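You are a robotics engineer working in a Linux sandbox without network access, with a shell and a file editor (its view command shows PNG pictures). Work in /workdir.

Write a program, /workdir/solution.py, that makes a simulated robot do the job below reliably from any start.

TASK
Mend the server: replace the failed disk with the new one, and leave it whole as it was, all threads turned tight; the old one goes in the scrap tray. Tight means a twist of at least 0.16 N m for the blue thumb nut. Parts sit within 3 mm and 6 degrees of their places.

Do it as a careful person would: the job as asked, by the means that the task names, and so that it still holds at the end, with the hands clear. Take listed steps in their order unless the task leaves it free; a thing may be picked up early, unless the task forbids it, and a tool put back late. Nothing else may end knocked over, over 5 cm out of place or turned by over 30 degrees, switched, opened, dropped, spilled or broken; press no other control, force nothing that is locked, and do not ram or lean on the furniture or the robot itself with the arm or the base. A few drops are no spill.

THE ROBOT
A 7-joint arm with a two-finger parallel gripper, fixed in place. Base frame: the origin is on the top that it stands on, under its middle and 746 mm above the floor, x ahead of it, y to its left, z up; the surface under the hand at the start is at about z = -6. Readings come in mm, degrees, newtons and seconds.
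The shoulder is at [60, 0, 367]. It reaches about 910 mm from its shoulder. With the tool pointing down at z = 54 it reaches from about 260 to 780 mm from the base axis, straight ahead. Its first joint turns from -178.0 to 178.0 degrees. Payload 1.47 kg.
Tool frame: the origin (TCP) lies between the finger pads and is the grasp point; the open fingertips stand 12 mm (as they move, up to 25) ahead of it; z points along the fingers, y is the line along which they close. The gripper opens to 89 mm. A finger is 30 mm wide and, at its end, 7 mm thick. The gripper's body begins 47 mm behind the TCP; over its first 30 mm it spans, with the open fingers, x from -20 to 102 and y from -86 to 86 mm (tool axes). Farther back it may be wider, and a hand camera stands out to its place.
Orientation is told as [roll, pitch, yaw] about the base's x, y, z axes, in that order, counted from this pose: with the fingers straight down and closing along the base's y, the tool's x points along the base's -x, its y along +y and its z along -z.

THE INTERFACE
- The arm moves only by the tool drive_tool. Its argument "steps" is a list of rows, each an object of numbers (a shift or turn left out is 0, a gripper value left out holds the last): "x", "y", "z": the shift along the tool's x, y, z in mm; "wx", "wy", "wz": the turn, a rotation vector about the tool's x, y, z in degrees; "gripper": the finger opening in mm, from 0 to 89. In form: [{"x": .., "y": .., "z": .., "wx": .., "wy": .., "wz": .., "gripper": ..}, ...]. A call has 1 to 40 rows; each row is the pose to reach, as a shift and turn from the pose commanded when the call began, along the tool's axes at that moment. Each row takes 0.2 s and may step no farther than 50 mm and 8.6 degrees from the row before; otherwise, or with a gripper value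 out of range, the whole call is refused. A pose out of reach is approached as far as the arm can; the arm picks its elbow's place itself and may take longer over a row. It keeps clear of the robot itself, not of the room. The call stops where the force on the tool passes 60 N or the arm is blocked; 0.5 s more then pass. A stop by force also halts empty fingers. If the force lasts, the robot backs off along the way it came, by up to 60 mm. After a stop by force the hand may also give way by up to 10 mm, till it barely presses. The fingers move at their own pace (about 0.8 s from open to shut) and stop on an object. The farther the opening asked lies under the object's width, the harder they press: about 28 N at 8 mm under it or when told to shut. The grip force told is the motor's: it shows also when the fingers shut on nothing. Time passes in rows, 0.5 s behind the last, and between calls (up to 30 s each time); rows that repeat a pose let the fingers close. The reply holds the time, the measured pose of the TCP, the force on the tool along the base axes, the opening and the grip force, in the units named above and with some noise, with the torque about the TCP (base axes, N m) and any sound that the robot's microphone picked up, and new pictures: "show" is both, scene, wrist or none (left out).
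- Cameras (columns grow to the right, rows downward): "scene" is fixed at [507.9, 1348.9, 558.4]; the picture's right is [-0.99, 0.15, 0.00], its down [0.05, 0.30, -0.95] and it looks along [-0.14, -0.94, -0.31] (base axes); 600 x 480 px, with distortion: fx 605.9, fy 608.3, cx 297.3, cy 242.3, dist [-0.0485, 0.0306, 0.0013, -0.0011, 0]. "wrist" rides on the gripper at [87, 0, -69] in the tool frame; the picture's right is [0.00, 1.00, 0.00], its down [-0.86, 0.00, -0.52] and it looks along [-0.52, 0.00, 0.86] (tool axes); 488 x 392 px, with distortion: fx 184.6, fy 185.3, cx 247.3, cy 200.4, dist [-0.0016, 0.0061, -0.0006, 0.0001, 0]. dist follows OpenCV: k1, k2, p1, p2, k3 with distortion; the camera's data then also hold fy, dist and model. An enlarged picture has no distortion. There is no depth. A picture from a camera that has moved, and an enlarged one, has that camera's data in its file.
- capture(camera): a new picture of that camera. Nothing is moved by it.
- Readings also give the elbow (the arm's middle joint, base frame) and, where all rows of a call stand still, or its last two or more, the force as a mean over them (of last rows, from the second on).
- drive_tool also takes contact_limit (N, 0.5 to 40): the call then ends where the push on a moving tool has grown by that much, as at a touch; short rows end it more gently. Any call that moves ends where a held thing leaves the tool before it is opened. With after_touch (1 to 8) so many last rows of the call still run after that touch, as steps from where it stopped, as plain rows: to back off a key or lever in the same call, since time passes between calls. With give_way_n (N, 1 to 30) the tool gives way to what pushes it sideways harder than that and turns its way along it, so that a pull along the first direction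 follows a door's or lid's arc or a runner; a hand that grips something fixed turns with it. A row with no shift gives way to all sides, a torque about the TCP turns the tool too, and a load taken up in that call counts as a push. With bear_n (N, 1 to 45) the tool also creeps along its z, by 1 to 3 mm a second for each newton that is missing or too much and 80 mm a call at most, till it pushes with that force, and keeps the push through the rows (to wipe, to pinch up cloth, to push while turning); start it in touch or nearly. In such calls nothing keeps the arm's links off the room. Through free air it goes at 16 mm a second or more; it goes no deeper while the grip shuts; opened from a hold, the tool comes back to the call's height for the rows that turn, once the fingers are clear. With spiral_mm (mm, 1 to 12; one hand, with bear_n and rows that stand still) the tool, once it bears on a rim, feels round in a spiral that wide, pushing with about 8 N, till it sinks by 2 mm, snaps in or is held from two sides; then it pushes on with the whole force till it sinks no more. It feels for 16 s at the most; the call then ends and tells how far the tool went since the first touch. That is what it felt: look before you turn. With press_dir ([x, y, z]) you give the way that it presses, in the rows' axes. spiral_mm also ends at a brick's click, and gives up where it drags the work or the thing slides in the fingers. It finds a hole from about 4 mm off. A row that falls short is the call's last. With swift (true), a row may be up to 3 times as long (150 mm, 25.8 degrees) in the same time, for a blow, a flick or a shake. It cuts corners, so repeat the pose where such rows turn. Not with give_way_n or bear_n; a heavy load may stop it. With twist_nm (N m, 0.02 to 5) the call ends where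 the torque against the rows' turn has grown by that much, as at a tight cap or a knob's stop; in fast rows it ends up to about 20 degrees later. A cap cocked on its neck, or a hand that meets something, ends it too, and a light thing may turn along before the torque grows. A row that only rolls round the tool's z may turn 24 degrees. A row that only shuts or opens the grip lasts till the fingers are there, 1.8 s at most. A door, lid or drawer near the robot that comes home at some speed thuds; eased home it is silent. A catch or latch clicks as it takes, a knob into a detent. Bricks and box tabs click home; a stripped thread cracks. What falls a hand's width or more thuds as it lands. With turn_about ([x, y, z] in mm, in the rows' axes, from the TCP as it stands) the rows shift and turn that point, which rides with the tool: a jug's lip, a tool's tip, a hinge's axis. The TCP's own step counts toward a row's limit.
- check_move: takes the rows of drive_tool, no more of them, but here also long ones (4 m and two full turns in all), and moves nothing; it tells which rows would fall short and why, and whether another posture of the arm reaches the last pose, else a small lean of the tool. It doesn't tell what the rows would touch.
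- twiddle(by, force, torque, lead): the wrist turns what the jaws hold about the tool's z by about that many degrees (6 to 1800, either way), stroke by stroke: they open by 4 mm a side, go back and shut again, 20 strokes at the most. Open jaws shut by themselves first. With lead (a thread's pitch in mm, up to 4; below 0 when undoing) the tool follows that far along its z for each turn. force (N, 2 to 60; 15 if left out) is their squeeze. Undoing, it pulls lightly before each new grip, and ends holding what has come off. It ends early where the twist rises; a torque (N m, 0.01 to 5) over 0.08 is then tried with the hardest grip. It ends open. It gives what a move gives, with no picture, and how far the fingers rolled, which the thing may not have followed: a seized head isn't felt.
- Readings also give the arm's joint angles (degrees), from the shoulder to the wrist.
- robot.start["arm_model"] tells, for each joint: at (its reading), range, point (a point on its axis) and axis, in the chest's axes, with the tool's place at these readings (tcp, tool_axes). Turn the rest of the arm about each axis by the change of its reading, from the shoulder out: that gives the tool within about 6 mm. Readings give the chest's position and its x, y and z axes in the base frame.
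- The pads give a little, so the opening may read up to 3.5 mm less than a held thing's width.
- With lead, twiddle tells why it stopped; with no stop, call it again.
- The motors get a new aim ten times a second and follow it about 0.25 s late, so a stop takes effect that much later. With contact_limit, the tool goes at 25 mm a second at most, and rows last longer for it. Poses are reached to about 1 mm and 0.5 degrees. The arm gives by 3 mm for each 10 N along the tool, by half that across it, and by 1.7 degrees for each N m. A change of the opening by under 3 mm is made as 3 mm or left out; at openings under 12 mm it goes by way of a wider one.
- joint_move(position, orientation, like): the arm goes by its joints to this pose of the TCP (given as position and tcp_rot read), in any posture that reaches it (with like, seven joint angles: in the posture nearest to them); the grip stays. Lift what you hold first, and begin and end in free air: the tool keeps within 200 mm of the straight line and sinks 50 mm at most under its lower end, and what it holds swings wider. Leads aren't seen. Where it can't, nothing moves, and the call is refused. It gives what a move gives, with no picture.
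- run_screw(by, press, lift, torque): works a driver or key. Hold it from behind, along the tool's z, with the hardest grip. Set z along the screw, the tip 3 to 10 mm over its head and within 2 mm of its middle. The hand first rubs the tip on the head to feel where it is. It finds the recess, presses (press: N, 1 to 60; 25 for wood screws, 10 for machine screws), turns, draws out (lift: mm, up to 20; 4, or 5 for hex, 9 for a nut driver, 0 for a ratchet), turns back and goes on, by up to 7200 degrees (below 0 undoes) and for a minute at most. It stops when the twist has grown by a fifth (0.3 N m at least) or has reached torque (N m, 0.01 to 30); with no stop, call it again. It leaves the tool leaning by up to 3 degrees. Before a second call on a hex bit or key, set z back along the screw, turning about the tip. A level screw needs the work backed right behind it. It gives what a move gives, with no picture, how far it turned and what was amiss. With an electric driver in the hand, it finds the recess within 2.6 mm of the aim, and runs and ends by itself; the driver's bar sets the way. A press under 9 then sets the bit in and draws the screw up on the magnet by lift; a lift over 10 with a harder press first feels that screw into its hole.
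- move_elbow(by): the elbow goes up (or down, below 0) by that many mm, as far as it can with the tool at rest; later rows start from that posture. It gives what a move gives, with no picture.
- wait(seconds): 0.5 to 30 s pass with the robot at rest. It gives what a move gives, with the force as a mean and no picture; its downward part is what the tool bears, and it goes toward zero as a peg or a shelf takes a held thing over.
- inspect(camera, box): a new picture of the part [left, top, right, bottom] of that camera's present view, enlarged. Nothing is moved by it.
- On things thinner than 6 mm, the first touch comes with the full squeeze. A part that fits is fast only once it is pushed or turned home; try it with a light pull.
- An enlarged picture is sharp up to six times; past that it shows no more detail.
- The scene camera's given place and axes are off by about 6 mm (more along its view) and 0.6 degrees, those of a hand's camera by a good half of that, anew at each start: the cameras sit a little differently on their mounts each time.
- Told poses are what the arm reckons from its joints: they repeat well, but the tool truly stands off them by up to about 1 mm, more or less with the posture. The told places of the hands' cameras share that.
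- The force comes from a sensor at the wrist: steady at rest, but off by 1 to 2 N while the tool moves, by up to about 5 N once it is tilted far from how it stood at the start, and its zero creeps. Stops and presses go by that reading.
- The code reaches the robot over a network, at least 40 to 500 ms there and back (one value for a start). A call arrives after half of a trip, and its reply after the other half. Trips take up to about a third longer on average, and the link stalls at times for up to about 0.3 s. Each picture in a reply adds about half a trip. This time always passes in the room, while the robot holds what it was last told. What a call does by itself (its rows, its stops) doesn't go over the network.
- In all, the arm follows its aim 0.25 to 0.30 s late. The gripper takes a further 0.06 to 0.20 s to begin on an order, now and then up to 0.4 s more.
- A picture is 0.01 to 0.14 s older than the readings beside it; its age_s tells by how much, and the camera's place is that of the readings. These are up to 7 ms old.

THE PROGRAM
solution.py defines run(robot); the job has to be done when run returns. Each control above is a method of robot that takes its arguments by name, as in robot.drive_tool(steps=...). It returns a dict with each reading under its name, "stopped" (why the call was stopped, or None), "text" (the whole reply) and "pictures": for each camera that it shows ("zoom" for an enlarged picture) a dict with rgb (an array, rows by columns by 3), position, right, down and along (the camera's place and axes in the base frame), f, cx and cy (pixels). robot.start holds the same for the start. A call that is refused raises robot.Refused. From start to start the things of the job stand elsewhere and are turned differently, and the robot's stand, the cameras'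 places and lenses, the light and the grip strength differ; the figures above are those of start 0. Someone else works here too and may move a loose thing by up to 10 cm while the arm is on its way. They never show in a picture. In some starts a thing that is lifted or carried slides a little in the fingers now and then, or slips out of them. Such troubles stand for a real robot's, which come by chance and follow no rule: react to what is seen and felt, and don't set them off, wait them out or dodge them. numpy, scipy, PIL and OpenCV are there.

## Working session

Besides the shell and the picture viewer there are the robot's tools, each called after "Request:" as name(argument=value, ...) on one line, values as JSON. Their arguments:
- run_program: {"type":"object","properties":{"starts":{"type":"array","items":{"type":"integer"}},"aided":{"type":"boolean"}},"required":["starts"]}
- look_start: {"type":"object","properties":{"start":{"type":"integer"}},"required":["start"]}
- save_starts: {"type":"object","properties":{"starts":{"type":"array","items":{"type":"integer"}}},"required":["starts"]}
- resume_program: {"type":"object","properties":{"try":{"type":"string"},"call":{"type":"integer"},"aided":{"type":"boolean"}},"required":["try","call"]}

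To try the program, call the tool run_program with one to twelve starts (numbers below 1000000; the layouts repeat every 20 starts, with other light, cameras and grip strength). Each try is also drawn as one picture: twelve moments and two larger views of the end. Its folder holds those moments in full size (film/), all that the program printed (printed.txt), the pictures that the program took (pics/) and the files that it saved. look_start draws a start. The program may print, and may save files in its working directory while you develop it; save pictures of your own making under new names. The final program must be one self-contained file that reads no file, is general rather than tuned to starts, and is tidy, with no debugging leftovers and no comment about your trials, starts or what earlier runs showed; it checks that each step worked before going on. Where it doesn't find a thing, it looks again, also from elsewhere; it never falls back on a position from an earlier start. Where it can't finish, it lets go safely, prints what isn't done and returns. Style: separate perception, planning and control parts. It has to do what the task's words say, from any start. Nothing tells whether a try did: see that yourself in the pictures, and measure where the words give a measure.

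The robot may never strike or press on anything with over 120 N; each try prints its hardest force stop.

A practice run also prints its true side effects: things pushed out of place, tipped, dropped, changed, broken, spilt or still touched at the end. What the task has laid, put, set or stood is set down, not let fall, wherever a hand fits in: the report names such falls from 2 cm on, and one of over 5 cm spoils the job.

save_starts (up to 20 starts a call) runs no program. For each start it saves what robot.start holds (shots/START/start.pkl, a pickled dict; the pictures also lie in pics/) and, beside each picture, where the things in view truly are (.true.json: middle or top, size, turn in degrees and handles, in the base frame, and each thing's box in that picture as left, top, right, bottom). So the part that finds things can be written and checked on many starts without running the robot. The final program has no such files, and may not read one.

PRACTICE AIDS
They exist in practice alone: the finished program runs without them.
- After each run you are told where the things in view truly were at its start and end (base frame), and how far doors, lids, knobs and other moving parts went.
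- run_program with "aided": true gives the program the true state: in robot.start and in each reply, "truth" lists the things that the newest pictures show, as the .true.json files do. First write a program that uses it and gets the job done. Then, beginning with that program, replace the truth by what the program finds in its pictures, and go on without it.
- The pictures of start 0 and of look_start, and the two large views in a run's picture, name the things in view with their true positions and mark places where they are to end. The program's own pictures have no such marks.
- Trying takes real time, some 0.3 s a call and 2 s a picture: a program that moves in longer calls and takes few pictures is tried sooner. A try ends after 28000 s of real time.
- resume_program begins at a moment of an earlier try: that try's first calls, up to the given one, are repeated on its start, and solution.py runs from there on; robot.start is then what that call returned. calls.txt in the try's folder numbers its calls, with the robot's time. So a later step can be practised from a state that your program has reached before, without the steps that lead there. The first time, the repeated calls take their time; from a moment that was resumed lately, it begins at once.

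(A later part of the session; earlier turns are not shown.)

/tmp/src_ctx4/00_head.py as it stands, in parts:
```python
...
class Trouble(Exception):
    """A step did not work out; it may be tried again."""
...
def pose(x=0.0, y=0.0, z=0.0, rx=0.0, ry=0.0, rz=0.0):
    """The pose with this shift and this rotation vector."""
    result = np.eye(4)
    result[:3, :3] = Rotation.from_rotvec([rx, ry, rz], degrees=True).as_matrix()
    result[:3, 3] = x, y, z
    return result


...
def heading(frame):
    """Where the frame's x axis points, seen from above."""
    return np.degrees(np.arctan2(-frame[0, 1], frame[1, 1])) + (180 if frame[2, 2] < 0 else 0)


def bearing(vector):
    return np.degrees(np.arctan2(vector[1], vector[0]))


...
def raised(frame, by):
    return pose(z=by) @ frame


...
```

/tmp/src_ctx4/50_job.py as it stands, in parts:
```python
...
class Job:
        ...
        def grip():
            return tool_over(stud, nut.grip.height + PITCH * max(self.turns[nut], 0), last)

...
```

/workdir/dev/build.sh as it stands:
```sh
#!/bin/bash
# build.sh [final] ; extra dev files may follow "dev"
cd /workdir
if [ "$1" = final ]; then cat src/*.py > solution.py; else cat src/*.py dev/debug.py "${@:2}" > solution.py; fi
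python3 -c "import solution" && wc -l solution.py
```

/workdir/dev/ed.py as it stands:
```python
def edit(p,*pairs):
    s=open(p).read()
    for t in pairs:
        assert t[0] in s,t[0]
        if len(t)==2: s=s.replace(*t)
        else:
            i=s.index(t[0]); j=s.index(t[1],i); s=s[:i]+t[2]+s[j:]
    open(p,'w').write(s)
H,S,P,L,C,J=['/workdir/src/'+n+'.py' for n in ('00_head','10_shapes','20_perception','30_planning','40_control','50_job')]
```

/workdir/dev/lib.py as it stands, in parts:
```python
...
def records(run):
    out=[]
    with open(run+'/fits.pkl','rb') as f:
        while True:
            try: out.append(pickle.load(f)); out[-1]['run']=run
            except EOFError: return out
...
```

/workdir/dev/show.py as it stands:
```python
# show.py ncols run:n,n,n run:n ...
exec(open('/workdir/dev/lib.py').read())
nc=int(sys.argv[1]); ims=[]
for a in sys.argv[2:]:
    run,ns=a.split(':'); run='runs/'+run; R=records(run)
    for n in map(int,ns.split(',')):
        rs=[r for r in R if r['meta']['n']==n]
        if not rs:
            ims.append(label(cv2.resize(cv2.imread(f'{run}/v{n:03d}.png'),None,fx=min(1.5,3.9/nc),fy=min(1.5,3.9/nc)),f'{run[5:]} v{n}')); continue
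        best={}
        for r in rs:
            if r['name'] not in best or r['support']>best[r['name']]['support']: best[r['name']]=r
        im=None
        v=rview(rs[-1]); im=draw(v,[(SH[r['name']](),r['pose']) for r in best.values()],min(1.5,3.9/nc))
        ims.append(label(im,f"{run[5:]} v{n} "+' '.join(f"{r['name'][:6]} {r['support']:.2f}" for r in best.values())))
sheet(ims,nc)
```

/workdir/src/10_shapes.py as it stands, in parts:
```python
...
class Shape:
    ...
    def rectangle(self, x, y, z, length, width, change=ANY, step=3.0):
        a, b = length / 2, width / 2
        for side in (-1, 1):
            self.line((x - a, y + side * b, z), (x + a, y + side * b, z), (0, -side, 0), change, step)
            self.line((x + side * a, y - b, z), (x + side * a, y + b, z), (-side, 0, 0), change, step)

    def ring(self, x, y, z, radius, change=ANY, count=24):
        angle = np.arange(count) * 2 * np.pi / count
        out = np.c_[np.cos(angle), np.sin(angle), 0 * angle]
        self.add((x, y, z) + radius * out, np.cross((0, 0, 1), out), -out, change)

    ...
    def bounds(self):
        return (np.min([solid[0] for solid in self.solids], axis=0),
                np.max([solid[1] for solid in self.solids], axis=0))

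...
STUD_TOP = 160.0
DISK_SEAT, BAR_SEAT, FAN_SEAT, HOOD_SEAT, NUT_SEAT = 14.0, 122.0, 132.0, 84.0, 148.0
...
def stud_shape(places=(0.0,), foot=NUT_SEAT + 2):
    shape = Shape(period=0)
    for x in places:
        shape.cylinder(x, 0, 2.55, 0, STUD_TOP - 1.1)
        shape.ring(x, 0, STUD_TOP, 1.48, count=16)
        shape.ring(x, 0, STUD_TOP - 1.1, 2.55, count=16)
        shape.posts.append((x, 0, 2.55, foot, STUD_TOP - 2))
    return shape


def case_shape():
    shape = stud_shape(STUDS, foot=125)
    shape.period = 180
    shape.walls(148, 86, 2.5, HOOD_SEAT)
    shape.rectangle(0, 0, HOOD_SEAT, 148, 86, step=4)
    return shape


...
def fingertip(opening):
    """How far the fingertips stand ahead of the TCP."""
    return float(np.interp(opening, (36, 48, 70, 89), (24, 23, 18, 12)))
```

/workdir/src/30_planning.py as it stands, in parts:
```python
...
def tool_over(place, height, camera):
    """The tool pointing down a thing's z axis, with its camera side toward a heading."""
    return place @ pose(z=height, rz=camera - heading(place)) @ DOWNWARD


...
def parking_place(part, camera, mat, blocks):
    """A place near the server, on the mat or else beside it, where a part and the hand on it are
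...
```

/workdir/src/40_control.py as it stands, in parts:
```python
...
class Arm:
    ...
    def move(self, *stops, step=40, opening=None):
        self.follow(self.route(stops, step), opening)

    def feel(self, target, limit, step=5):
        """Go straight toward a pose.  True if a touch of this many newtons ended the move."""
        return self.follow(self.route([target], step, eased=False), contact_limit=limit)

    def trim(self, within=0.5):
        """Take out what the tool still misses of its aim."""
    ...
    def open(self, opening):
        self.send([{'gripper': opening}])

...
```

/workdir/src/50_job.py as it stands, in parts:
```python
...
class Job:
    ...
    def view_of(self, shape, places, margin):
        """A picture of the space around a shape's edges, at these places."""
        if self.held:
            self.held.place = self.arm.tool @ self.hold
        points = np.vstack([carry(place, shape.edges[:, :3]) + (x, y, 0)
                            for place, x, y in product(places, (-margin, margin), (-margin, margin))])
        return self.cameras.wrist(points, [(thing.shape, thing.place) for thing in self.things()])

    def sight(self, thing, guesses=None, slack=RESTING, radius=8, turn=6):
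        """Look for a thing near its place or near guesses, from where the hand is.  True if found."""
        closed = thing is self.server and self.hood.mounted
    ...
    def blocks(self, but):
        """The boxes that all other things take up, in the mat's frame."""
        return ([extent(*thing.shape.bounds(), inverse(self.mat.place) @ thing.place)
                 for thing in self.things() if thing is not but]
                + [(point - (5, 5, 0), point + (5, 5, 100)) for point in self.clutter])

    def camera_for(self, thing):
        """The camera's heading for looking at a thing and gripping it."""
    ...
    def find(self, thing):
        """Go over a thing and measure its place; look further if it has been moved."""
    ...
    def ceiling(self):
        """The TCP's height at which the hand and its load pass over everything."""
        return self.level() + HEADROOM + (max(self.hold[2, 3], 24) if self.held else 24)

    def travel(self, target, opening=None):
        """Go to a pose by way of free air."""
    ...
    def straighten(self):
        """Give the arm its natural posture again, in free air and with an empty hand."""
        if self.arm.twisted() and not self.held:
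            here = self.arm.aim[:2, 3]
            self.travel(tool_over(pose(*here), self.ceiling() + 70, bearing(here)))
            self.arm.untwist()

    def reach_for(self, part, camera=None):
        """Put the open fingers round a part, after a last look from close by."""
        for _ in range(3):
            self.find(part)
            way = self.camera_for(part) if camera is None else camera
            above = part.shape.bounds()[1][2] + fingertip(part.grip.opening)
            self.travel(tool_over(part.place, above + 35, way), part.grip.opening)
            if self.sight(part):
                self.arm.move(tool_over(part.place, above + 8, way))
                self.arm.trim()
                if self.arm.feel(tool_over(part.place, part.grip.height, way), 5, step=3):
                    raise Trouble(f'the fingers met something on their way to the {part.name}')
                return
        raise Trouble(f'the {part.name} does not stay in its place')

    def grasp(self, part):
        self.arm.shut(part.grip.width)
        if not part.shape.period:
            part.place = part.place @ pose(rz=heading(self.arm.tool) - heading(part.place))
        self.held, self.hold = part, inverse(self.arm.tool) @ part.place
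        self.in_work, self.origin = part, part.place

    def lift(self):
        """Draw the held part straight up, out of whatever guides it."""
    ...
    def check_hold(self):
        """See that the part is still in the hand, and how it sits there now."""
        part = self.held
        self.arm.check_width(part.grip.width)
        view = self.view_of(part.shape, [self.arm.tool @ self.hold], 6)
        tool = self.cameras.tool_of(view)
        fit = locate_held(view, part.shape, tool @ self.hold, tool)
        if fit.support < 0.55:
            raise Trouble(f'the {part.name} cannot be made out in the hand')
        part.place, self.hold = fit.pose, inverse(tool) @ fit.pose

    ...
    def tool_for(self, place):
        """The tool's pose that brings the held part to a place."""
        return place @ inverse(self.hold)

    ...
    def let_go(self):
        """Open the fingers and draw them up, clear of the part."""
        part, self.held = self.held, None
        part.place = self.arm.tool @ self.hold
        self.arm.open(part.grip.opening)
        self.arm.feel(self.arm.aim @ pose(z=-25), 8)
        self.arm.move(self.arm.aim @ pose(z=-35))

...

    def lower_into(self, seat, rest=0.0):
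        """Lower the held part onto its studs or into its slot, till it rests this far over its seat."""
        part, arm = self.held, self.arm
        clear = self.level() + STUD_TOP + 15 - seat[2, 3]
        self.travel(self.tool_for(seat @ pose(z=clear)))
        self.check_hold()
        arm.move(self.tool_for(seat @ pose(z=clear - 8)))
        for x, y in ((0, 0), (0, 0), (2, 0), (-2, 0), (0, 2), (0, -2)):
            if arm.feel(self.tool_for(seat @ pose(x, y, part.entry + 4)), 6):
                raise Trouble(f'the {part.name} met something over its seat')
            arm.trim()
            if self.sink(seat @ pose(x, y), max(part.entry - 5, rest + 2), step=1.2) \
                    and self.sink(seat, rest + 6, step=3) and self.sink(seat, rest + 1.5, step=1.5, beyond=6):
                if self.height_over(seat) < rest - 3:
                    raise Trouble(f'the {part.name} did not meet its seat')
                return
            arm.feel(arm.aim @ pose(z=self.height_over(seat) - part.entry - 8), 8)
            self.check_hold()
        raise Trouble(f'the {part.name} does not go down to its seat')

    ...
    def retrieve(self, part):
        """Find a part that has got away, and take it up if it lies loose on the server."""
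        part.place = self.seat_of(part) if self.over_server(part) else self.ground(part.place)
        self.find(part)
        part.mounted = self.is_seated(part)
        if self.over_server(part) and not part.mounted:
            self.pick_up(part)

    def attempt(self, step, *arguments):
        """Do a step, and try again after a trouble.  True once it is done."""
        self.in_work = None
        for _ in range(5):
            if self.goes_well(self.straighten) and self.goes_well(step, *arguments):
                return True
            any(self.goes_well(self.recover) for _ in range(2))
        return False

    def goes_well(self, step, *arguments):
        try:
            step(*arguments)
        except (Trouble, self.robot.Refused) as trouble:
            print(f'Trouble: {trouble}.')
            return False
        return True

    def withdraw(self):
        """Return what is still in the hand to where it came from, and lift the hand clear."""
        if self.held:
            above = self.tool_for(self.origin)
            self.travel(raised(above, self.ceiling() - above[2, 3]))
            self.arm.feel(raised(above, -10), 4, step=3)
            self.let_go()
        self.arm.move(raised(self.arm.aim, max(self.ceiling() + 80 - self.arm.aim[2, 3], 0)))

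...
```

View /workdir/runs/021_start17/film.png

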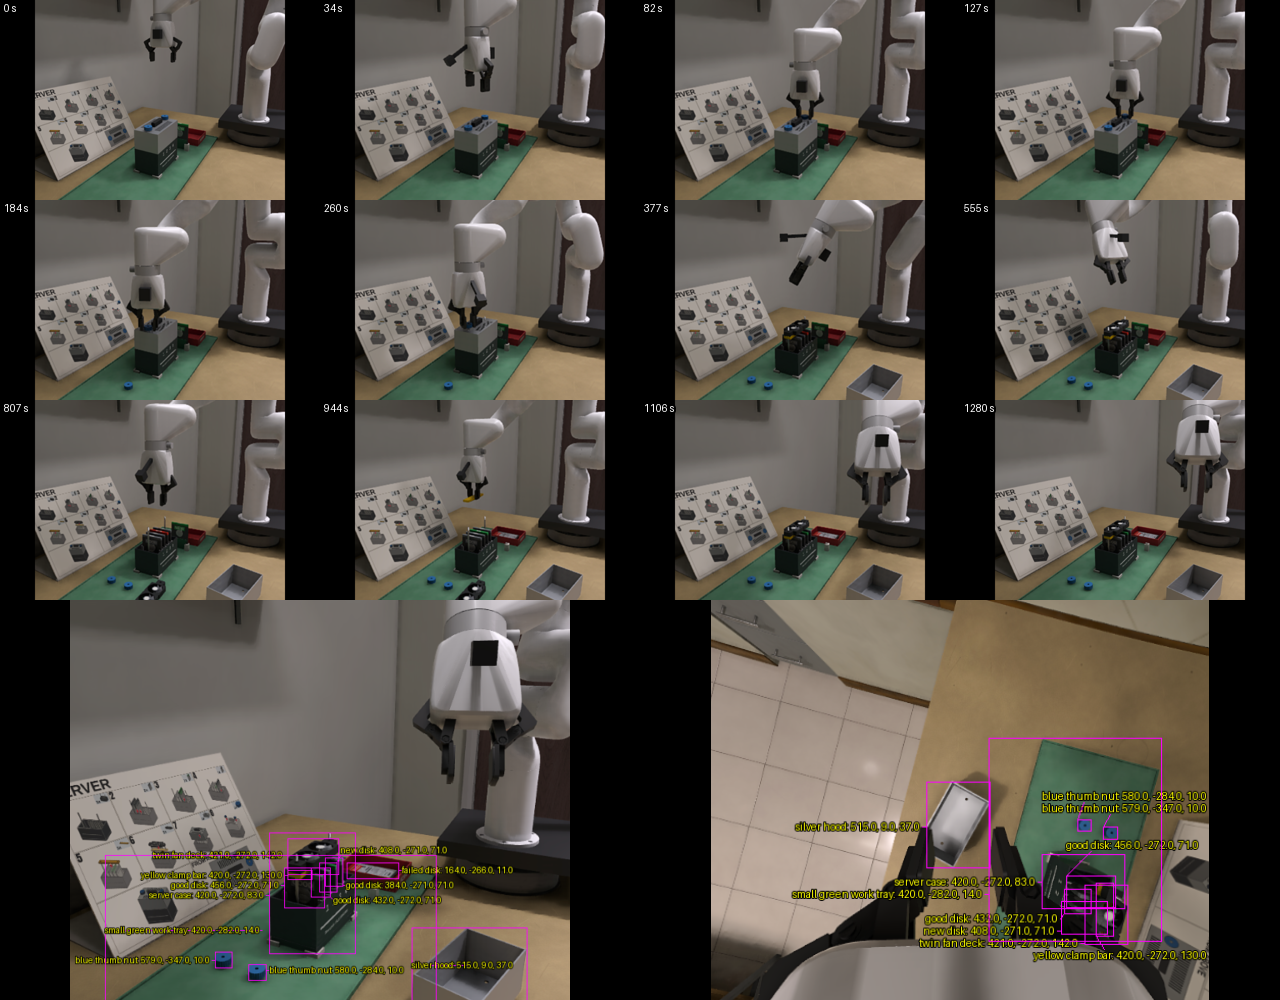

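```bash
cd /workdir && sed -n '158,176p' runs/021_start17/log.txt | cut -c1-190; grep -n -B6 -A3 'WIGGLE' runs/021_start12/log.txt | head -24 | cut -c1-170; grep -h -B2 'UNTWIST' runs/021_start16/log.txt | grep send | cut -c1-190; grep -n 'left the tool' runs/021_start17/calls.txt | cut -c1-600
```

```text
  288.0     send 1 {'x': 0.6, 'y': 0.7, 'z': -0.6}  -> [  1.1   0.9 197.5  -0.3   0.2] F [0.1, -0.4, 0.1] Tz 0.01 g 32.8 j -57 8 21 131 -4 42 -34  
  289.0     send 1 {'x': -0.5, 'y': 0.5, 'z': 0.3}  -> [  0.3   0.3 197.1   0.2   0.2] F [0.2, -0.3, -0.1] Tz 0.0 g 32.8 j -58 8 21 131 -4 42 -34  
  291.4     send 8 {'z': 23.0} {'contact_limit': 5} -> [  0.1  -0.  174.    0.2   0.2] F [0.0, -0.3, 0.1] Tz 0.01 g 32.8 j -57 11 20 132 -6 38 -33  
  291.4  > grasp hood
  292.8     send 1 {}  -> [  0.3   0.2 174.3   0.1   0.2] F [0.2, 0.9, 0.5] Tz -0.07 g 14.0 j -57 11 20 132 -6 38 -33  
  292.8  > lift
  294.4     send 4 {'z': -10.0} {'contact_limit': 10} -> [ -0.    0.1 183.6   0.2   0.2] F [-0.1, 0.0, -2.6] Tz -0.01 g 14.0 j -57 9 20 132 -5 40 -34  
  298.4     send 16 {'z': -78.0} {'contact_limit': 10} -> [ -0.2   0.2 262.3   0.2   0.1] F [0.2, -0.3, -2.7] Tz 0.0 g 14.0 j -57 1 20 127 0 52 -37  
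  298.4  > check_hold
  298.4     locate_held v023 hood sup 0.99 at [  0.3  -0.1 171.9   0.3   0.1] d [ 0.31 -0.34  0.22  0.1  -0.05  0.18] 0.0s
  298.4  > park
  300.2     send 3 {'z': -16.1}  -> [  0.1  -0.4 278.6   0.2   0.2] F [0.1, -0.3, -2.7] Tz -0.01 g 14.0 j -57 -1 20 125 0 55 -37  
  301.8     send 15 {'x': 170.1, 'y': -69.0, 'z': 142.7}  -> [ 82.8  33.9 278.9   0.2   0.2] F [0.2, -0.6, 0.1] Tz 0.0 g 0.0 j -56 10 29 114 -6 58 -24 STOP 4: the held thing left the tool 
  301.8  !! park Trouble('stopped in row 4: the held thing left the tool')
  301.8  !! take_off Trouble('stopped in row 4: the held thing left the tool')
  301.8  > recover
  305.0     send 1 {'gripper': 8.0}  -> [ 82.8  33.9 278.9   0.2   0.2] F [0.1, -0.2, 0.0] Tz 0.01 g 8.0 j -56 10 29 114 -6 58 -24  
  307.0     send 6 {'z': -30.0} {'contact_limit': 10} -> [ 82.6  33.9 309.5   0.2   0.2] F [0.1, -0.3, -0.1] Tz 0.0 g 8.0 j -56 8 29 111 -4 62 -25  
  307.0  > retrieve hood
318-  411.8     send 2 {'z': 8.2}  -> [-11.4   0.  274.8   0.4   0.7] F [-0.3, 0.2, -0.6] Tz 0.01 g 70.0 j 6 0 -16 126 0 54 -18  
319-  415.8     send 17 {'y': 0.7, 'z': 80.3} {'contact_limit': 6} -> [-11.2   0.1 194.6   0.4   0.7] F [0.0, 0.2, -0.6] Tz 0.01 g 70.0 j 5 8 -15 132 4 41 -20  
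320-  416.6     send 1 {'x': -0.3, 'y': 0.3}  -> [-11.3   0.1 194.7   0.4   0.7] F [-0.1, 0.2, -0.6] Tz 0.0 g 70.0 j 5 8 -15 132 4 41 -20  
321-  417.4     send 1 {'y': 0.3}  -> [-12.5  -0.5 195.5   0.4   0.3] F [-0.3, 0.2, -0.6] Tz 0.01 g 70.0 j 5 7 -15 132 3 40 -20  
322-  418.1     send 1 {'x': 0.6, 'z': 0.4}  -> [-11.7   0.2 194.5  -0.1   0.8] F [0.1, 0.3, -1.1] Tz 0.01 g 70.0 j 5 7 -15 132 4 40 -20  
323-  420.5     send 8 {'z': 9.0} {'contact_limit': 5} -> [-11.8  -0.  188.4  -0.2   0.9] F [-0.6, 0.3, 0.5] Tz -0.01 g 70.0 j 5 8 -15 133 4 39 -21 STOP 8: touch 
324:  425.0     send 1 {'WIGGLE': 1.0}  -> [-12.2   0.4 170.9   0.    0.3] F [-1.5, -0.3, -1.2] Tz 0.07 g 70.0 j 5 11 -15 133 5 37 -21  
325-  425.0      
326-  429.0     send 15 {'x': 0.4, 'y': 1.0, 'z': 42.5} {'contact_limit': 5} -> [-11.7  -1.2 128.9   0.1   0.9] F [-3.2, -0.2, 0.1] Tz 0.06 g 70.0 j 4 17 -13 133 9 30 -24
327:  433.6     send 1 {'WIGGLE': 1.0}  -> [-11.7  -0.9 121.8   0.1   0.9] F [-3.5, -0.9, 3.1] Tz -0.17 g 70.0 j 3 18 -13 133 9 30 -24  
328-  433.6      
329-  434.4     send 1 {'z': 1.5}  -> [-11.7  -0.9 121.6   0.1   0.9] F [-5.7, -0.7, 6.6] Tz -0.17 g 70.0 j 3 18 -13 133 9 30 -24  
330-  435.1     send 1 {'z': 1.5}  -> [-11.7  -1.  121.6   0.1   0.9] F [-6.3, -0.4, 9.3] Tz -0.15 g 70.0 j 3 18 -13 133 9 30 -24  
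--
600-  719.1     send 11 {'x': -217.9, 'y': -10.8, 'z': 13.0}  -> [-56.5  -1.4 202.4   0.1   0.1] F [-0.1, 0.6, 0.2] Tz 0.01 g 23.2 j 13 0 -24 140 -1 41 -19  
601-  719.1  > check_hold
602-  719.1     locate_held v094 first thumb nut sup 0.98 at [-58.1  -0.9 174.6   0.2   0.2] d [-0.27 -0.01 -0.27 -0.04  0.14  0.  ] 0.0s
603-  720.0     send 1 {'z': 7.7}  -> [-56.2  -1.5 194.9   0.2   0.1] F [-0.1, 0.5, 0.0] Tz 0.01 g 23.2 j 13 1 -24 140 0 39 -20  
604-  720.7     send 1 {'z': 3.1} {'contact_limit': 6} -> [-56.5  -1.2 191.6   0.2   0.1] F [0.1, 0.3, 0.3] Tz 0.01 g 23.2 j 13 1 -24 140 0 39 -20  
605-  722.8     send 7 {'z': 8.0} {'contact_limit': 5} -> [-56.6  -1.2 185.9   0.2   0.1] F [0.0, 0.3, 0.4] Tz 0.01 g 23.2 j 13 2 -24 141 1 38 -20 STOP 7: touch 
606:  727.3     send 1 {'WIGGLE': 1.0}  -> [-57.6  -0.6 180.1   0.    0.4] F [-4.6, 0.4, 4.6] Tz 0.03 g 23.2 j 13 3 -24 141 1 37 -20  
607-  727.3      
608-  727.3  > let_go
609-  728.7     send 1 {'gripper': 33.0}  -> [-57.7  -0.6 180.1   0.    0.4] F [-0.1, 0.4, 0.3] Tz 0.01 g 32.4 j 13 3 -24 141 1 36 -20  
    5.2     send 22 {'z': 96.3, 'wz': 168.9}  -> [403.7 -45.3 291.2  11.2   0.2] F [0.0, 0.1, 0.0] Tz 0.0 g 88.7 j 35 -28 -39 144 -20 60 -2  
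    6.8     send 3 {'z': 10.0, 'wz': 17.5}  -> [404.2 -45.3 281.5  -6.1   0.2] F [0.2, 0.1, 0.1] Tz 0.01 g 88.7 j 31 -26 -36 145 -17 58 13  
    8.8     send 1 {'UNTWIST': 1.0}  -> [404.3 -45.5 281.1  -6.2   0.3] F [-0.2, 0.3, 0.3] Tz 0.01 g 88.7 j -9 -21 1 145 1 55 -2  
   42.1     send 8 {'x': -15.7, 'z': 27.1, 'wx': -4.0, 'wy': -29.8, 'wz': 14.9}  -> [ -3.4  -0.5 283.3 -15.4   0.1] F [-0.5, 0.2, -0.1] Tz 0.0 g 88.7 j -60 -3 39 127 2 56 -4  
   44.1     send 1 {'UNTWIST': 1.0}  -> [ -3.5  -0.5 282.8 -15.4   0.1] F [0.2, 0.3, 0.0] Tz 0.01 g 88.7 j -37 -2 16 127 1 56 -3  
  491.5     send 5 {'z': -70.0, 'wz': 27.9}  -> [-255.5   11.   282.9  -28.1    0.2] F [0.4, 0.4, -0.3] Tz -0.01 g 75.6 j -12 -61 -23 165 -21 75 12  
  491.5     send 1 {'UNTWIST': 1.0}  -> [-255.5   11.   282.9  -28.1    0.2] F [0.4, 0.4, -0.3] Tz -0.01 g 75.6 j -12 -61 -23 165 -21 75 12  
  561.5     send 4 {'z': -38.6, 'wz': 15.2}  -> [ -0.   -0.4 282.5 -14.9   0.3] F [0.7, 0.1, -0.1] Tz 0.0 g 80.3 j 14 -2 -34 126 -1 56 -2  
  563.3     send 1 {'UNTWIST': 1.0}  -> [ -0.3  -0.3 283.4 -14.8   0.3] F [0.0, 0.3, 0.1] Tz 0.0 g 80.3 j -11 -2 -9 126 0 56 -3  
  904.2     send 4 {'z': -37.7, 'wz': 15.3}  -> [  0.2   0.1 281.6 -15.7   0.3] F [0.1, 0.6, -0.1] Tz 0.0 g 32.9 j 10 -2 -30 126 -1 56 -2  
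  906.0     send 1 {'UNTWIST': 1.0}  -> [  0.2   0.2 281.3 -15.6   0.2] F [0.0, 0.8, 0.0] Tz 0.0 g 32.9 j -16 -2 -4 126 0 56 -2  
```

```bash
cd /workdir && grep -n 'locate' runs/021_start12/log.txt | sed -n '48,64p' | cut -c1-150;  sed -n '331,338p' runs/021_start12/log.txt | cut -c1-150; grep -n 'v05[89]\|v060' runs/021_start18/log.txt | cut -c1-150; python3 dev/show.py 3 021_start12:45,50,54 021_start18:59 021_start19:32 021_start14:41
```

```text
293:  392.5     locate_among v049 server sup 0.89 at [-0.7 -0.3  0.1 -0.1  0. ] d [-0.66 -0.33  0.06 -0.02  0.   -0.13] 0.3s
298:  394.4     locate_among v050 new disk sup 0.89 at [-149.9   18.3    0.6 -179.9    0.3] d [-0.92  1.41 -0.82 -0.01 -0.18 -0.36] 0.2s
300:  395.8     locate_among v051 new disk sup 0.91 at [-150.9   18.9   -0.6 -179.9    0.3] d [ 1.08 -0.54 -1.12  0.02 -0.12 -0.03] 0.2s
312:  406.3     locate_held v052 new disk sup 0.95 at [-151.    18.9   40.8 -180.     0.2] d [ 0.51  0.34  0.39  0.38  0.01 -0.06] 0.0s
317:  410.8     locate_held v053 new disk sup 0.95 at [ -10.3    1.   175.5 -179.8    0.2] d [-0.06  0.12  0.21  0.09 -0.08  0.09] 0.0s
341:  443.6     locate_among v054 server sup 0.89 at [ 0.5 -0.2  0.2 -0.   0. ] d [ 0.46 -0.18  0.2   0.    0.   -0.03] 0.3s
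342:  443.6     locate_among v055 new disk sup 0.93 at [ -12.2    0.4   13.6 -179.9    0. ] d [ 0.21 -0.35 -0.36  0.01 -0.02  0.14] 0.4s
345:  443.6     locate_among v056 server sup 0.85 at [-0.1  0.4 -0.1  0.   0. ] d [-0.1   0.39 -0.12  0.   -0.    0.02] 0.7s
350:  446.6     locate_among v057 clamp bar sup 0.90 at [-158.1 -101.9    0.2    0.3    0.2] d [-0.11 -0.55  0.04 -0.    0.01  0.03] 0.3s
352:  448.5     locate_among v058 clamp bar sup 0.98 at [-158.1 -101.2   -0.4    0.3    0.3] d [ 0.06  0.65 -0.54 -0.   -0.07 -0.05] 0.3s
364:  458.5     locate_held v059 clamp bar sup 1.00 at [-157.9 -101.2   41.1    0.2    0.1] d [-0.68  0.2   0.31 -0.06  0.57 -0.07] 0.0s
369:  463.2     locate_held v060 clamp bar sup 0.99 at [  0.6  -0.5 177.1   0.1   0.6] d [-0.    0.02  0.   -0.03  0.   -0.01] 0.0s
385:  478.9     locate_among v061 server sup 0.92 at [ 0. -0.  0.  0.  0.] d [ 0.03 -0.01  0.03  0.01  0.03  0.01] 0.2s
386:  478.9     locate_among v062 clamp bar sup 0.86 at [  0.8   0.3 122.3  -0.3   0. ] d [ 0.78  0.25  0.25 -0.    0.   -0.31] 0.4s
389:  478.9     locate_among v063 server sup 0.91 at [-0.1  0.1 -0.  -0.   0. ] d [-0.09  0.06 -0.05  0.01 -0.01 -0.  ] 0.2s
394:  481.7     locate_among v064 fan deck sup 0.98 at [  1.6 195.   -5.5  -0.2   0.1] d [-0.8   0.1  -0.1   0.    0.02  0.09] 0.2s
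396:  483.6     locate_among v065 fan deck sup 0.99 at [  1.1 194.8  -5.8  -0.3   0.1] d [-0.51 -0.2  -0.32 -0.    0.06 -0.11] 0.2s
  435.9     send 1 {'z': 1.5}  -> [-12.1  -0.6 120.5   0.2   0.7] F [-9.9, 1.1, 13.1] Tz -0.04 g 70.0 j 3 18 -13 133 9 30 -24  snap
  436.7     send 1 {'x': -0.5, 'z': -3.2}  -> [-12.1  -0.6 120.5   0.2   0.7] F [-5.2, -0.9, 5.2] Tz 0.05 g 70.0 j 3 18 -13 133 9 29 -24  
  436.7  > let_go
  438.5     send 1 {'gripper': 80.0}  -> [-12.4  -0.4 120.6   0.2   0.6] F [-0.3, 0.5, 0.3] Tz 0.01 g 80.4 j 4 18 -13 133 9 29 -24  
  440.0     send 5 {'z': -25.0} {'contact_limit': 8} -> [-11.6  -1.  143.5   0.2   0.6] F [-0.1, 0.4, 0.4] Tz 0.0 g 80.4 j 4 15 -14 133 7 33 -23  
  441.2     send 3 {'z': -35.0}  -> [-11.3  -1.2 178.9   0.2   0.6] F [-0.4, 0.5, 0.3] Tz -0.01 g 80.4 j 4 10 -14 132 5 38 -21  
  441.2  > check_seated new disk
  441.2  > find server
336:  498.2     locate_among v058 clamp bar sup 0.90 at [-153.2 -101.2   -0.     0.4    0.2] d [ 6.19 -0.69 -0.21 -0.   -0.04  0.05] 0.2s
348:  511.5     locate_held v059 clamp bar sup 1.00 at [-144.2 -101.1   40.7    0.2    0.1] d [ 8.82  0.28 -0.4  -0.04  0.09 -0.11] 1.1s
353:  518.4     locate_held v060 clamp bar sup 0.96 at [  0.6   0.1 175.7   0.2   0.1] d [-0.1  -0.01 -0.1   0.01  0.08 -0.02] 0.0s
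```

View /workdir/pics/a.png

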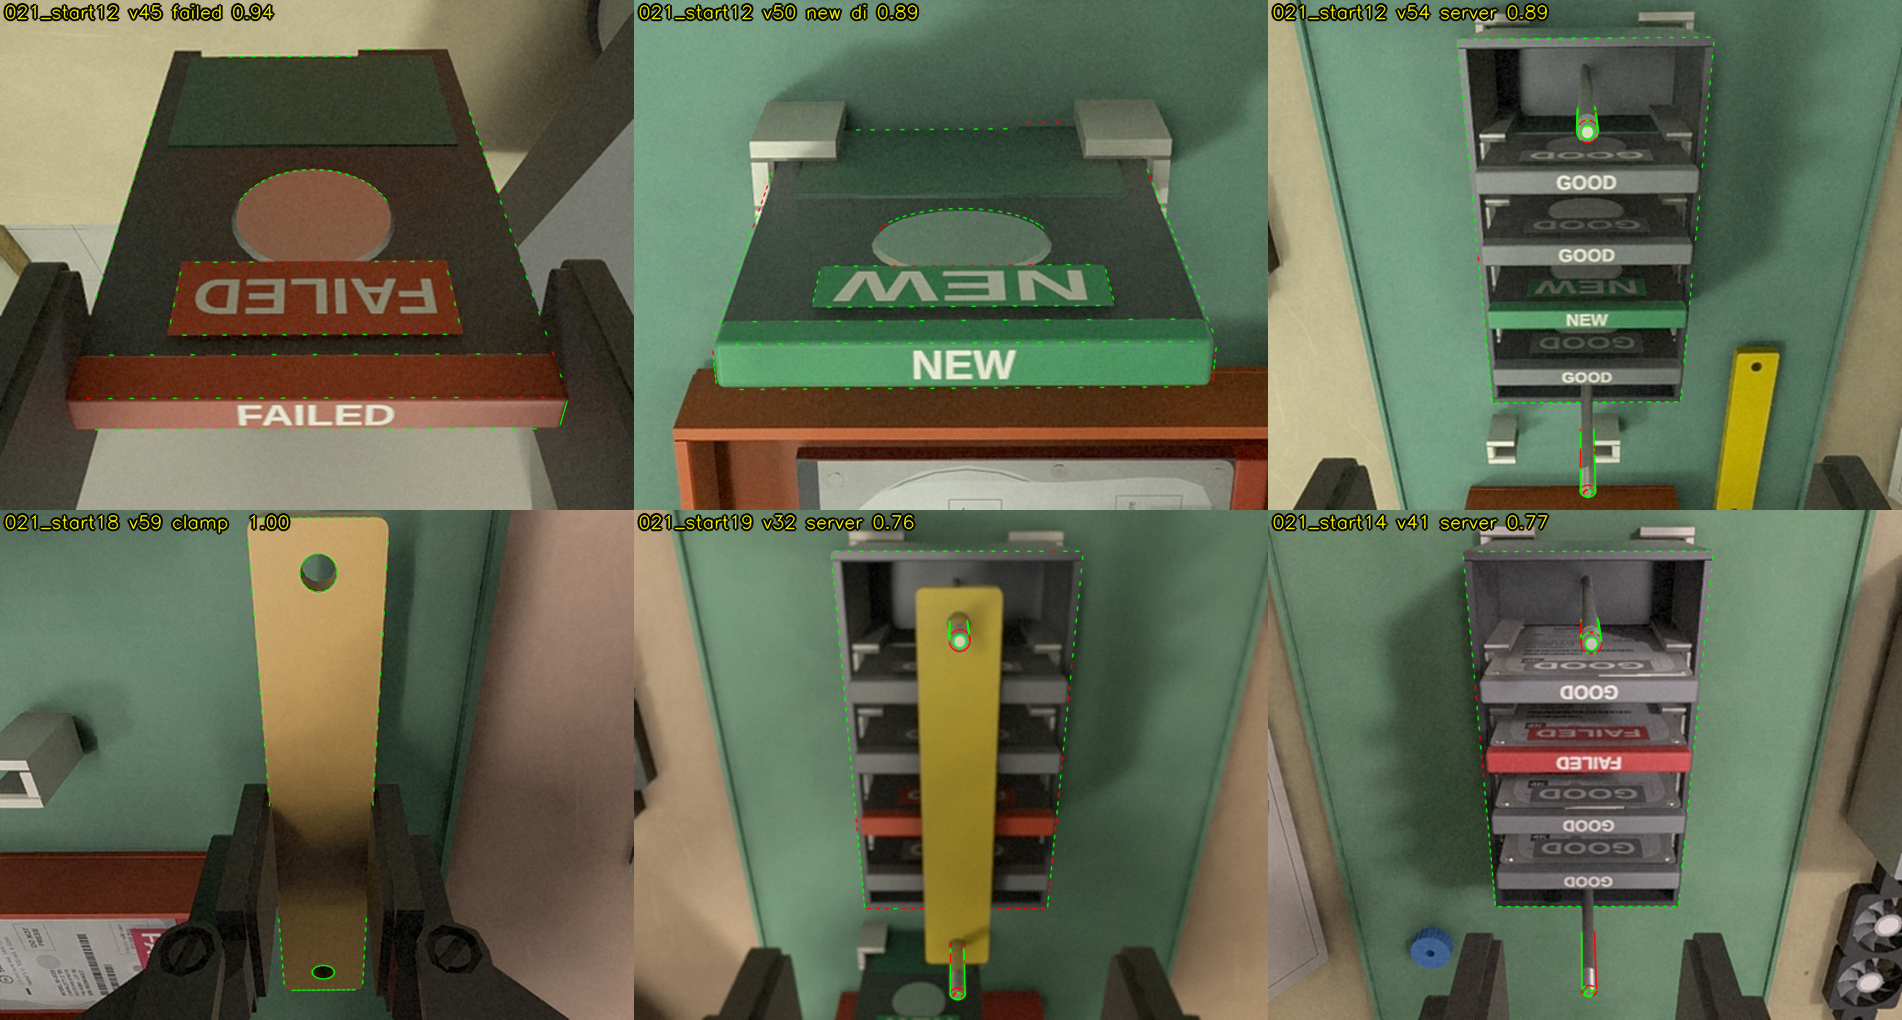

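```bash
cd /workdir && grep -n 'clamp bar sup' runs/021_start18/log.txt | cut -c1-150; python3 dev/show.py 3 021_start18:37,57,58
cat > dev/t10.py <<'E'
exec(open('/workdir/dev/lib.py').read())
from collections import defaultdict
S=defaultdict(list)
for run in sorted(sum([glob.glob('runs/'+a+'*') for a in sys.argv[1:]],[])):
    for r in records(run): S[r['name'].replace('first ','').replace('second ','')+' '+r['fn']].append((round(float(r['support']),2),run[5:].replace('start','')+':%d'%r['meta']['n']))
for k,v in sorted(S.items()):
    v=sorted(x for x in v if x[0]>=.5); print(k,len(v),'med',v[len(v)//2][0] if v else '',*[f'{a}@{b}' for a,b in v[:4]])
E
python3 dev/t10.py 021
```

```text
202:  329.3     locate_among v033 clamp bar sup 0.88 at [  0.1  -0.1 122.2   0.    0. ] d [ 0.08 -0.08  0.17  0.   -0.01  0.01] 0.3s
204:  332.4     locate_among v034 clamp bar sup 0.99 at [  0.1  -0.2 122.1  -0.    0. ] d [ 0.06 -0.08 -0.09 -0.   -0.03 -0.03] 0.2s
214:  343.7     locate_held v035 clamp bar sup 1.00 at [ -0.3  -0.5 172.6   0.2   0.1] d [-0.1  -0.15 -0.27  0.03  0.06  0.25] 0.0s
219:  349.7     locate_held v036 clamp bar sup 1.00 at [-160.1  -99.9   45.1    0.3    0.2] d [-0.08 -0.02 -0.13 -0.    0.13  0.03] 0.0s
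226:  360.0     locate_among v037 clamp bar sup 0.90 at [-159.1 -100.4    0.3    0.2    0.2] d [ 0.41 -0.16 -0.54  0.   -0.1  -0.04] 0.2s
334:  495.6     locate_among v057 clamp bar sup 0.90 at [-159.4 -100.5    0.2    0.3    0.1] d [-0.49 -0.04 -0.02 -0.   -0.01 -0.  ] 0.2s
336:  498.2     locate_among v058 clamp bar sup 0.90 at [-153.2 -101.2   -0.     0.4    0.2] d [ 6.19 -0.69 -0.21 -0.   -0.04  0.05] 0.2s
348:  511.5     locate_held v059 clamp bar sup 1.00 at [-144.2 -101.1   40.7    0.2    0.1] d [ 8.82  0.28 -0.4  -0.04  0.09 -0.11] 1.1s
353:  518.4     locate_held v060 clamp bar sup 0.96 at [  0.6   0.1 175.7   0.2   0.1] d [-0.1  -0.01 -0.1   0.01  0.08 -0.02] 0.0s
368:  536.5     locate_among v062 clamp bar sup 0.85 at [  0.7  -0.5 122.2  -0.4   0. ] d [ 0.67 -0.48  0.15 -0.   -0.01 -0.35] 0.3s
clamp bar locate_among 72 med 0.9 0.84@021_10:62 0.85@021_18:62 0.86@021_12:62 0.87@021_10:33
clamp bar locate_held 48 med 0.99 0.88@021_17:111 0.89@021_15:36 0.89@021_15:59 0.9@021_16:36
failed disk locate_among 36 med 0.93 0.87@021_14:42 0.88@021_12:42 0.9@021_11:43 0.9@021_13:42
failed disk locate_held 24 med 0.92 0.86@021_16:45 0.87@021_11:45 0.87@021_15:45 0.89@021_10:45
fan deck locate_among 72 med 0.97 0.92@021_13:64 0.92@021_6:69 0.93@021_11:27 0.93@021_11:69
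fan deck locate_held 48 med 0.97 0.94@021_10:29 0.94@021_11:29 0.94@021_19:67 0.95@021_11:67
hood locate_among 207 med 1.0 0.5@021_17:37 0.5@021_17:43 0.52@021_17:67 0.56@021_17:53
hood locate_held 45 med 1.0 0.89@021_13:74 0.95@021_19:74 0.99@021_11:23 0.99@021_14:73
hood locate_hood 60 med 0.9 0.87@021_17:6 0.88@021_11:5 0.88@021_14:6 0.88@021_5:6
mat locate 12 med 1.0 1.0@021_10:8 1.0@021_11:8 1.0@021_12:8 1.0@021_13:8
new disk locate 12 med 0.85 0.76@021_19:8 0.78@021_11:8 0.81@021_5:8 0.84@021_16:8
new disk locate_among 36 med 0.91 0.88@021_14:50 0.89@021_10:55 0.89@021_11:55 0.89@021_12:50
new disk locate_held 24 med 0.92 0.86@021_19:52 0.87@021_17:104 0.88@021_11:52 0.89@021_13:52
scrap tray locate 12 med 0.7 0.64@021_11:8 0.65@021_5:8 0.66@021_16:8 0.69@021_14:8
scrap tray locate_among 36 med 0.99 0.93@021_16:40 0.94@021_12:40 0.94@021_15:47 0.94@021_17:92
server locate_among 136 med 0.86 0.76@021_19:32 0.77@021_14:41 0.77@021_19:61 0.78@021_14:54
stud locate 22 med 0.95 0.86@021_19:77 0.9@021_11:90 0.9@021_12:90 0.9@021_18:90
thumb nut locate_among 237 med 0.99 0.95@021_10:101 0.95@021_11:78 0.95@021_13:78 0.95@021_15:104
thumb nut locate_held 92 med 1.0 0.94@021_15:94 0.96@021_11:94 0.96@021_19:94 0.96@021_6:94
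```

View /workdir/pics/a.png

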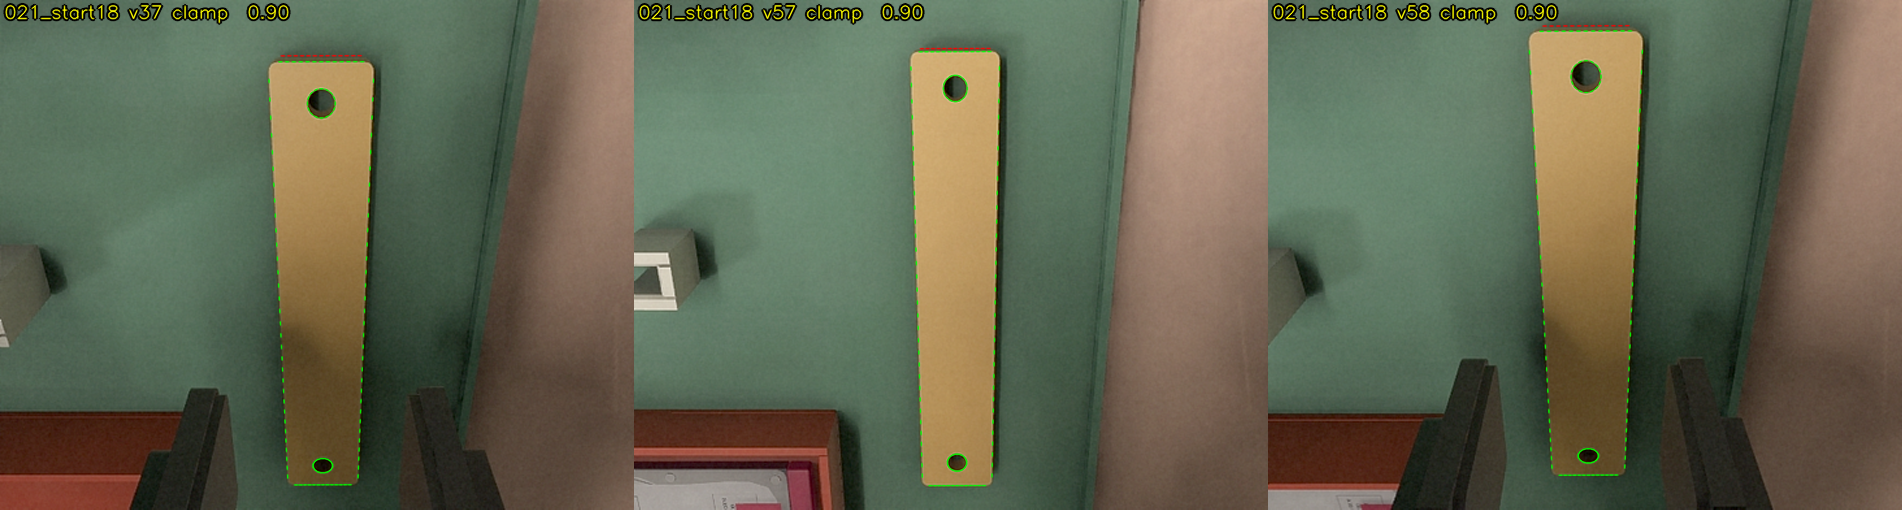

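```bash
cd /workdir
python3 - <<'E'
exec(open('dev/ed.py').read())
edit(S,("        shape.ring(x, 0, STUD_TOP - 1.1, 2.55, count=16)\n","        shape.ring(x, 0, STUD_TOP - 1.1, 2.55, count=8)\n"),
("    shape.rectangle(0, 0, HOOD_SEAT, 148, 86, step=4)\n","    shape.rectangle(0, 0, HOOD_SEAT, 148, 86)\n"))
edit(J,
("""            here = self.arm.aim[:2, 3]
            self.travel(tool_over(pose(*here), self.ceiling() + 70, bearing(here)))
""","""            point = (self.arm.aim if self.server.place is None else self.server.place)[:2, 3]
            self.travel(tool_over(pose(*point), max(self.ceiling() + 70, self.arm.aim[2, 3]), bearing(point)))
"""),
("""            if self.goes_well(self.straighten) and self.goes_well(step, *arguments):
""","""            self.goes_well(self.straighten)
            if self.goes_well(step, *arguments):
"""),
("    def reach_for(","    def grasp(",'''    def stays(self, thing):
        """Look again whether a thing is still where it was just seen."""
        before = thing.place
        return self.sight(thing) and np.hypot(*(thing.place - before)[:2, 3]) < 2

    def reach_for(self, part, camera=None):
        """Put the open fingers round a part, after a last look from close by."""
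        for _ in range(4):
            self.find(part)
            way = self.camera_for(part) if camera is None else camera
            above = part.shape.bounds()[1][2] + fingertip(part.grip.opening)
            self.travel(tool_over(part.place, above + 35, way), part.grip.opening)
            if not self.sight(part):
                continue
            self.arm.move(tool_over(part.place, above + 8, way))
            self.arm.trim()
            if self.stays(part):
                if self.arm.feel(tool_over(part.place, part.grip.height, way), 5, step=3):
                    raise Trouble(f'the fingers met something on their way to the {part.name}')
                return
        raise Trouble(f'the {part.name} does not stay in its place')

'''),
("[self.arm.tool @ self.hold], 6)","[self.arm.tool @ self.hold], 9)"),
("    def lower_into(",'''    def put_away(self):
        """Set the held part down by touch alone: a disk where it came from, else on a free spot."""
        part, spot = self.held, self.origin
        if part not in self.disks:
            spot = parking_place(part, heading(self.server.place), self.mat.place, self.blocks(part))
        tool = self.tool_for(spot)
        self.travel(raised(tool, self.ceiling() - tool[2, 3]))
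        self.arm.feel(raised(tool, -10), 4, step=3)
        self.let_go()

    def lower_into('''),
("""        if self.held:
            self.lift()
        else:
            arm.open(min(arm.opening + 8, 89))
            arm.feel(arm.aim @ pose(z=-30), 10)
            if part and not part.mounted:
                self.retrieve(part)
""","""        if not self.held:
            arm.open(min(arm.opening + 8, 89))
            arm.feel(arm.aim @ pose(z=-30), 10)
        elif not self.goes_well(self.lift) and self.held:
            self.put_away()
        if part and not (self.held or part.mounted):
            self.retrieve(part)
"""),
('''        """Return what is still in the hand''',"        self.arm.move(raised(self.arm.aim, max(self.ceiling() + 80",'''        """Set down what is still in the hand, and lift the hand clear."""
        if self.held:
            self.put_away()
'''),
)
E
dev/build.sh
```

```text
1601 solution.py
```

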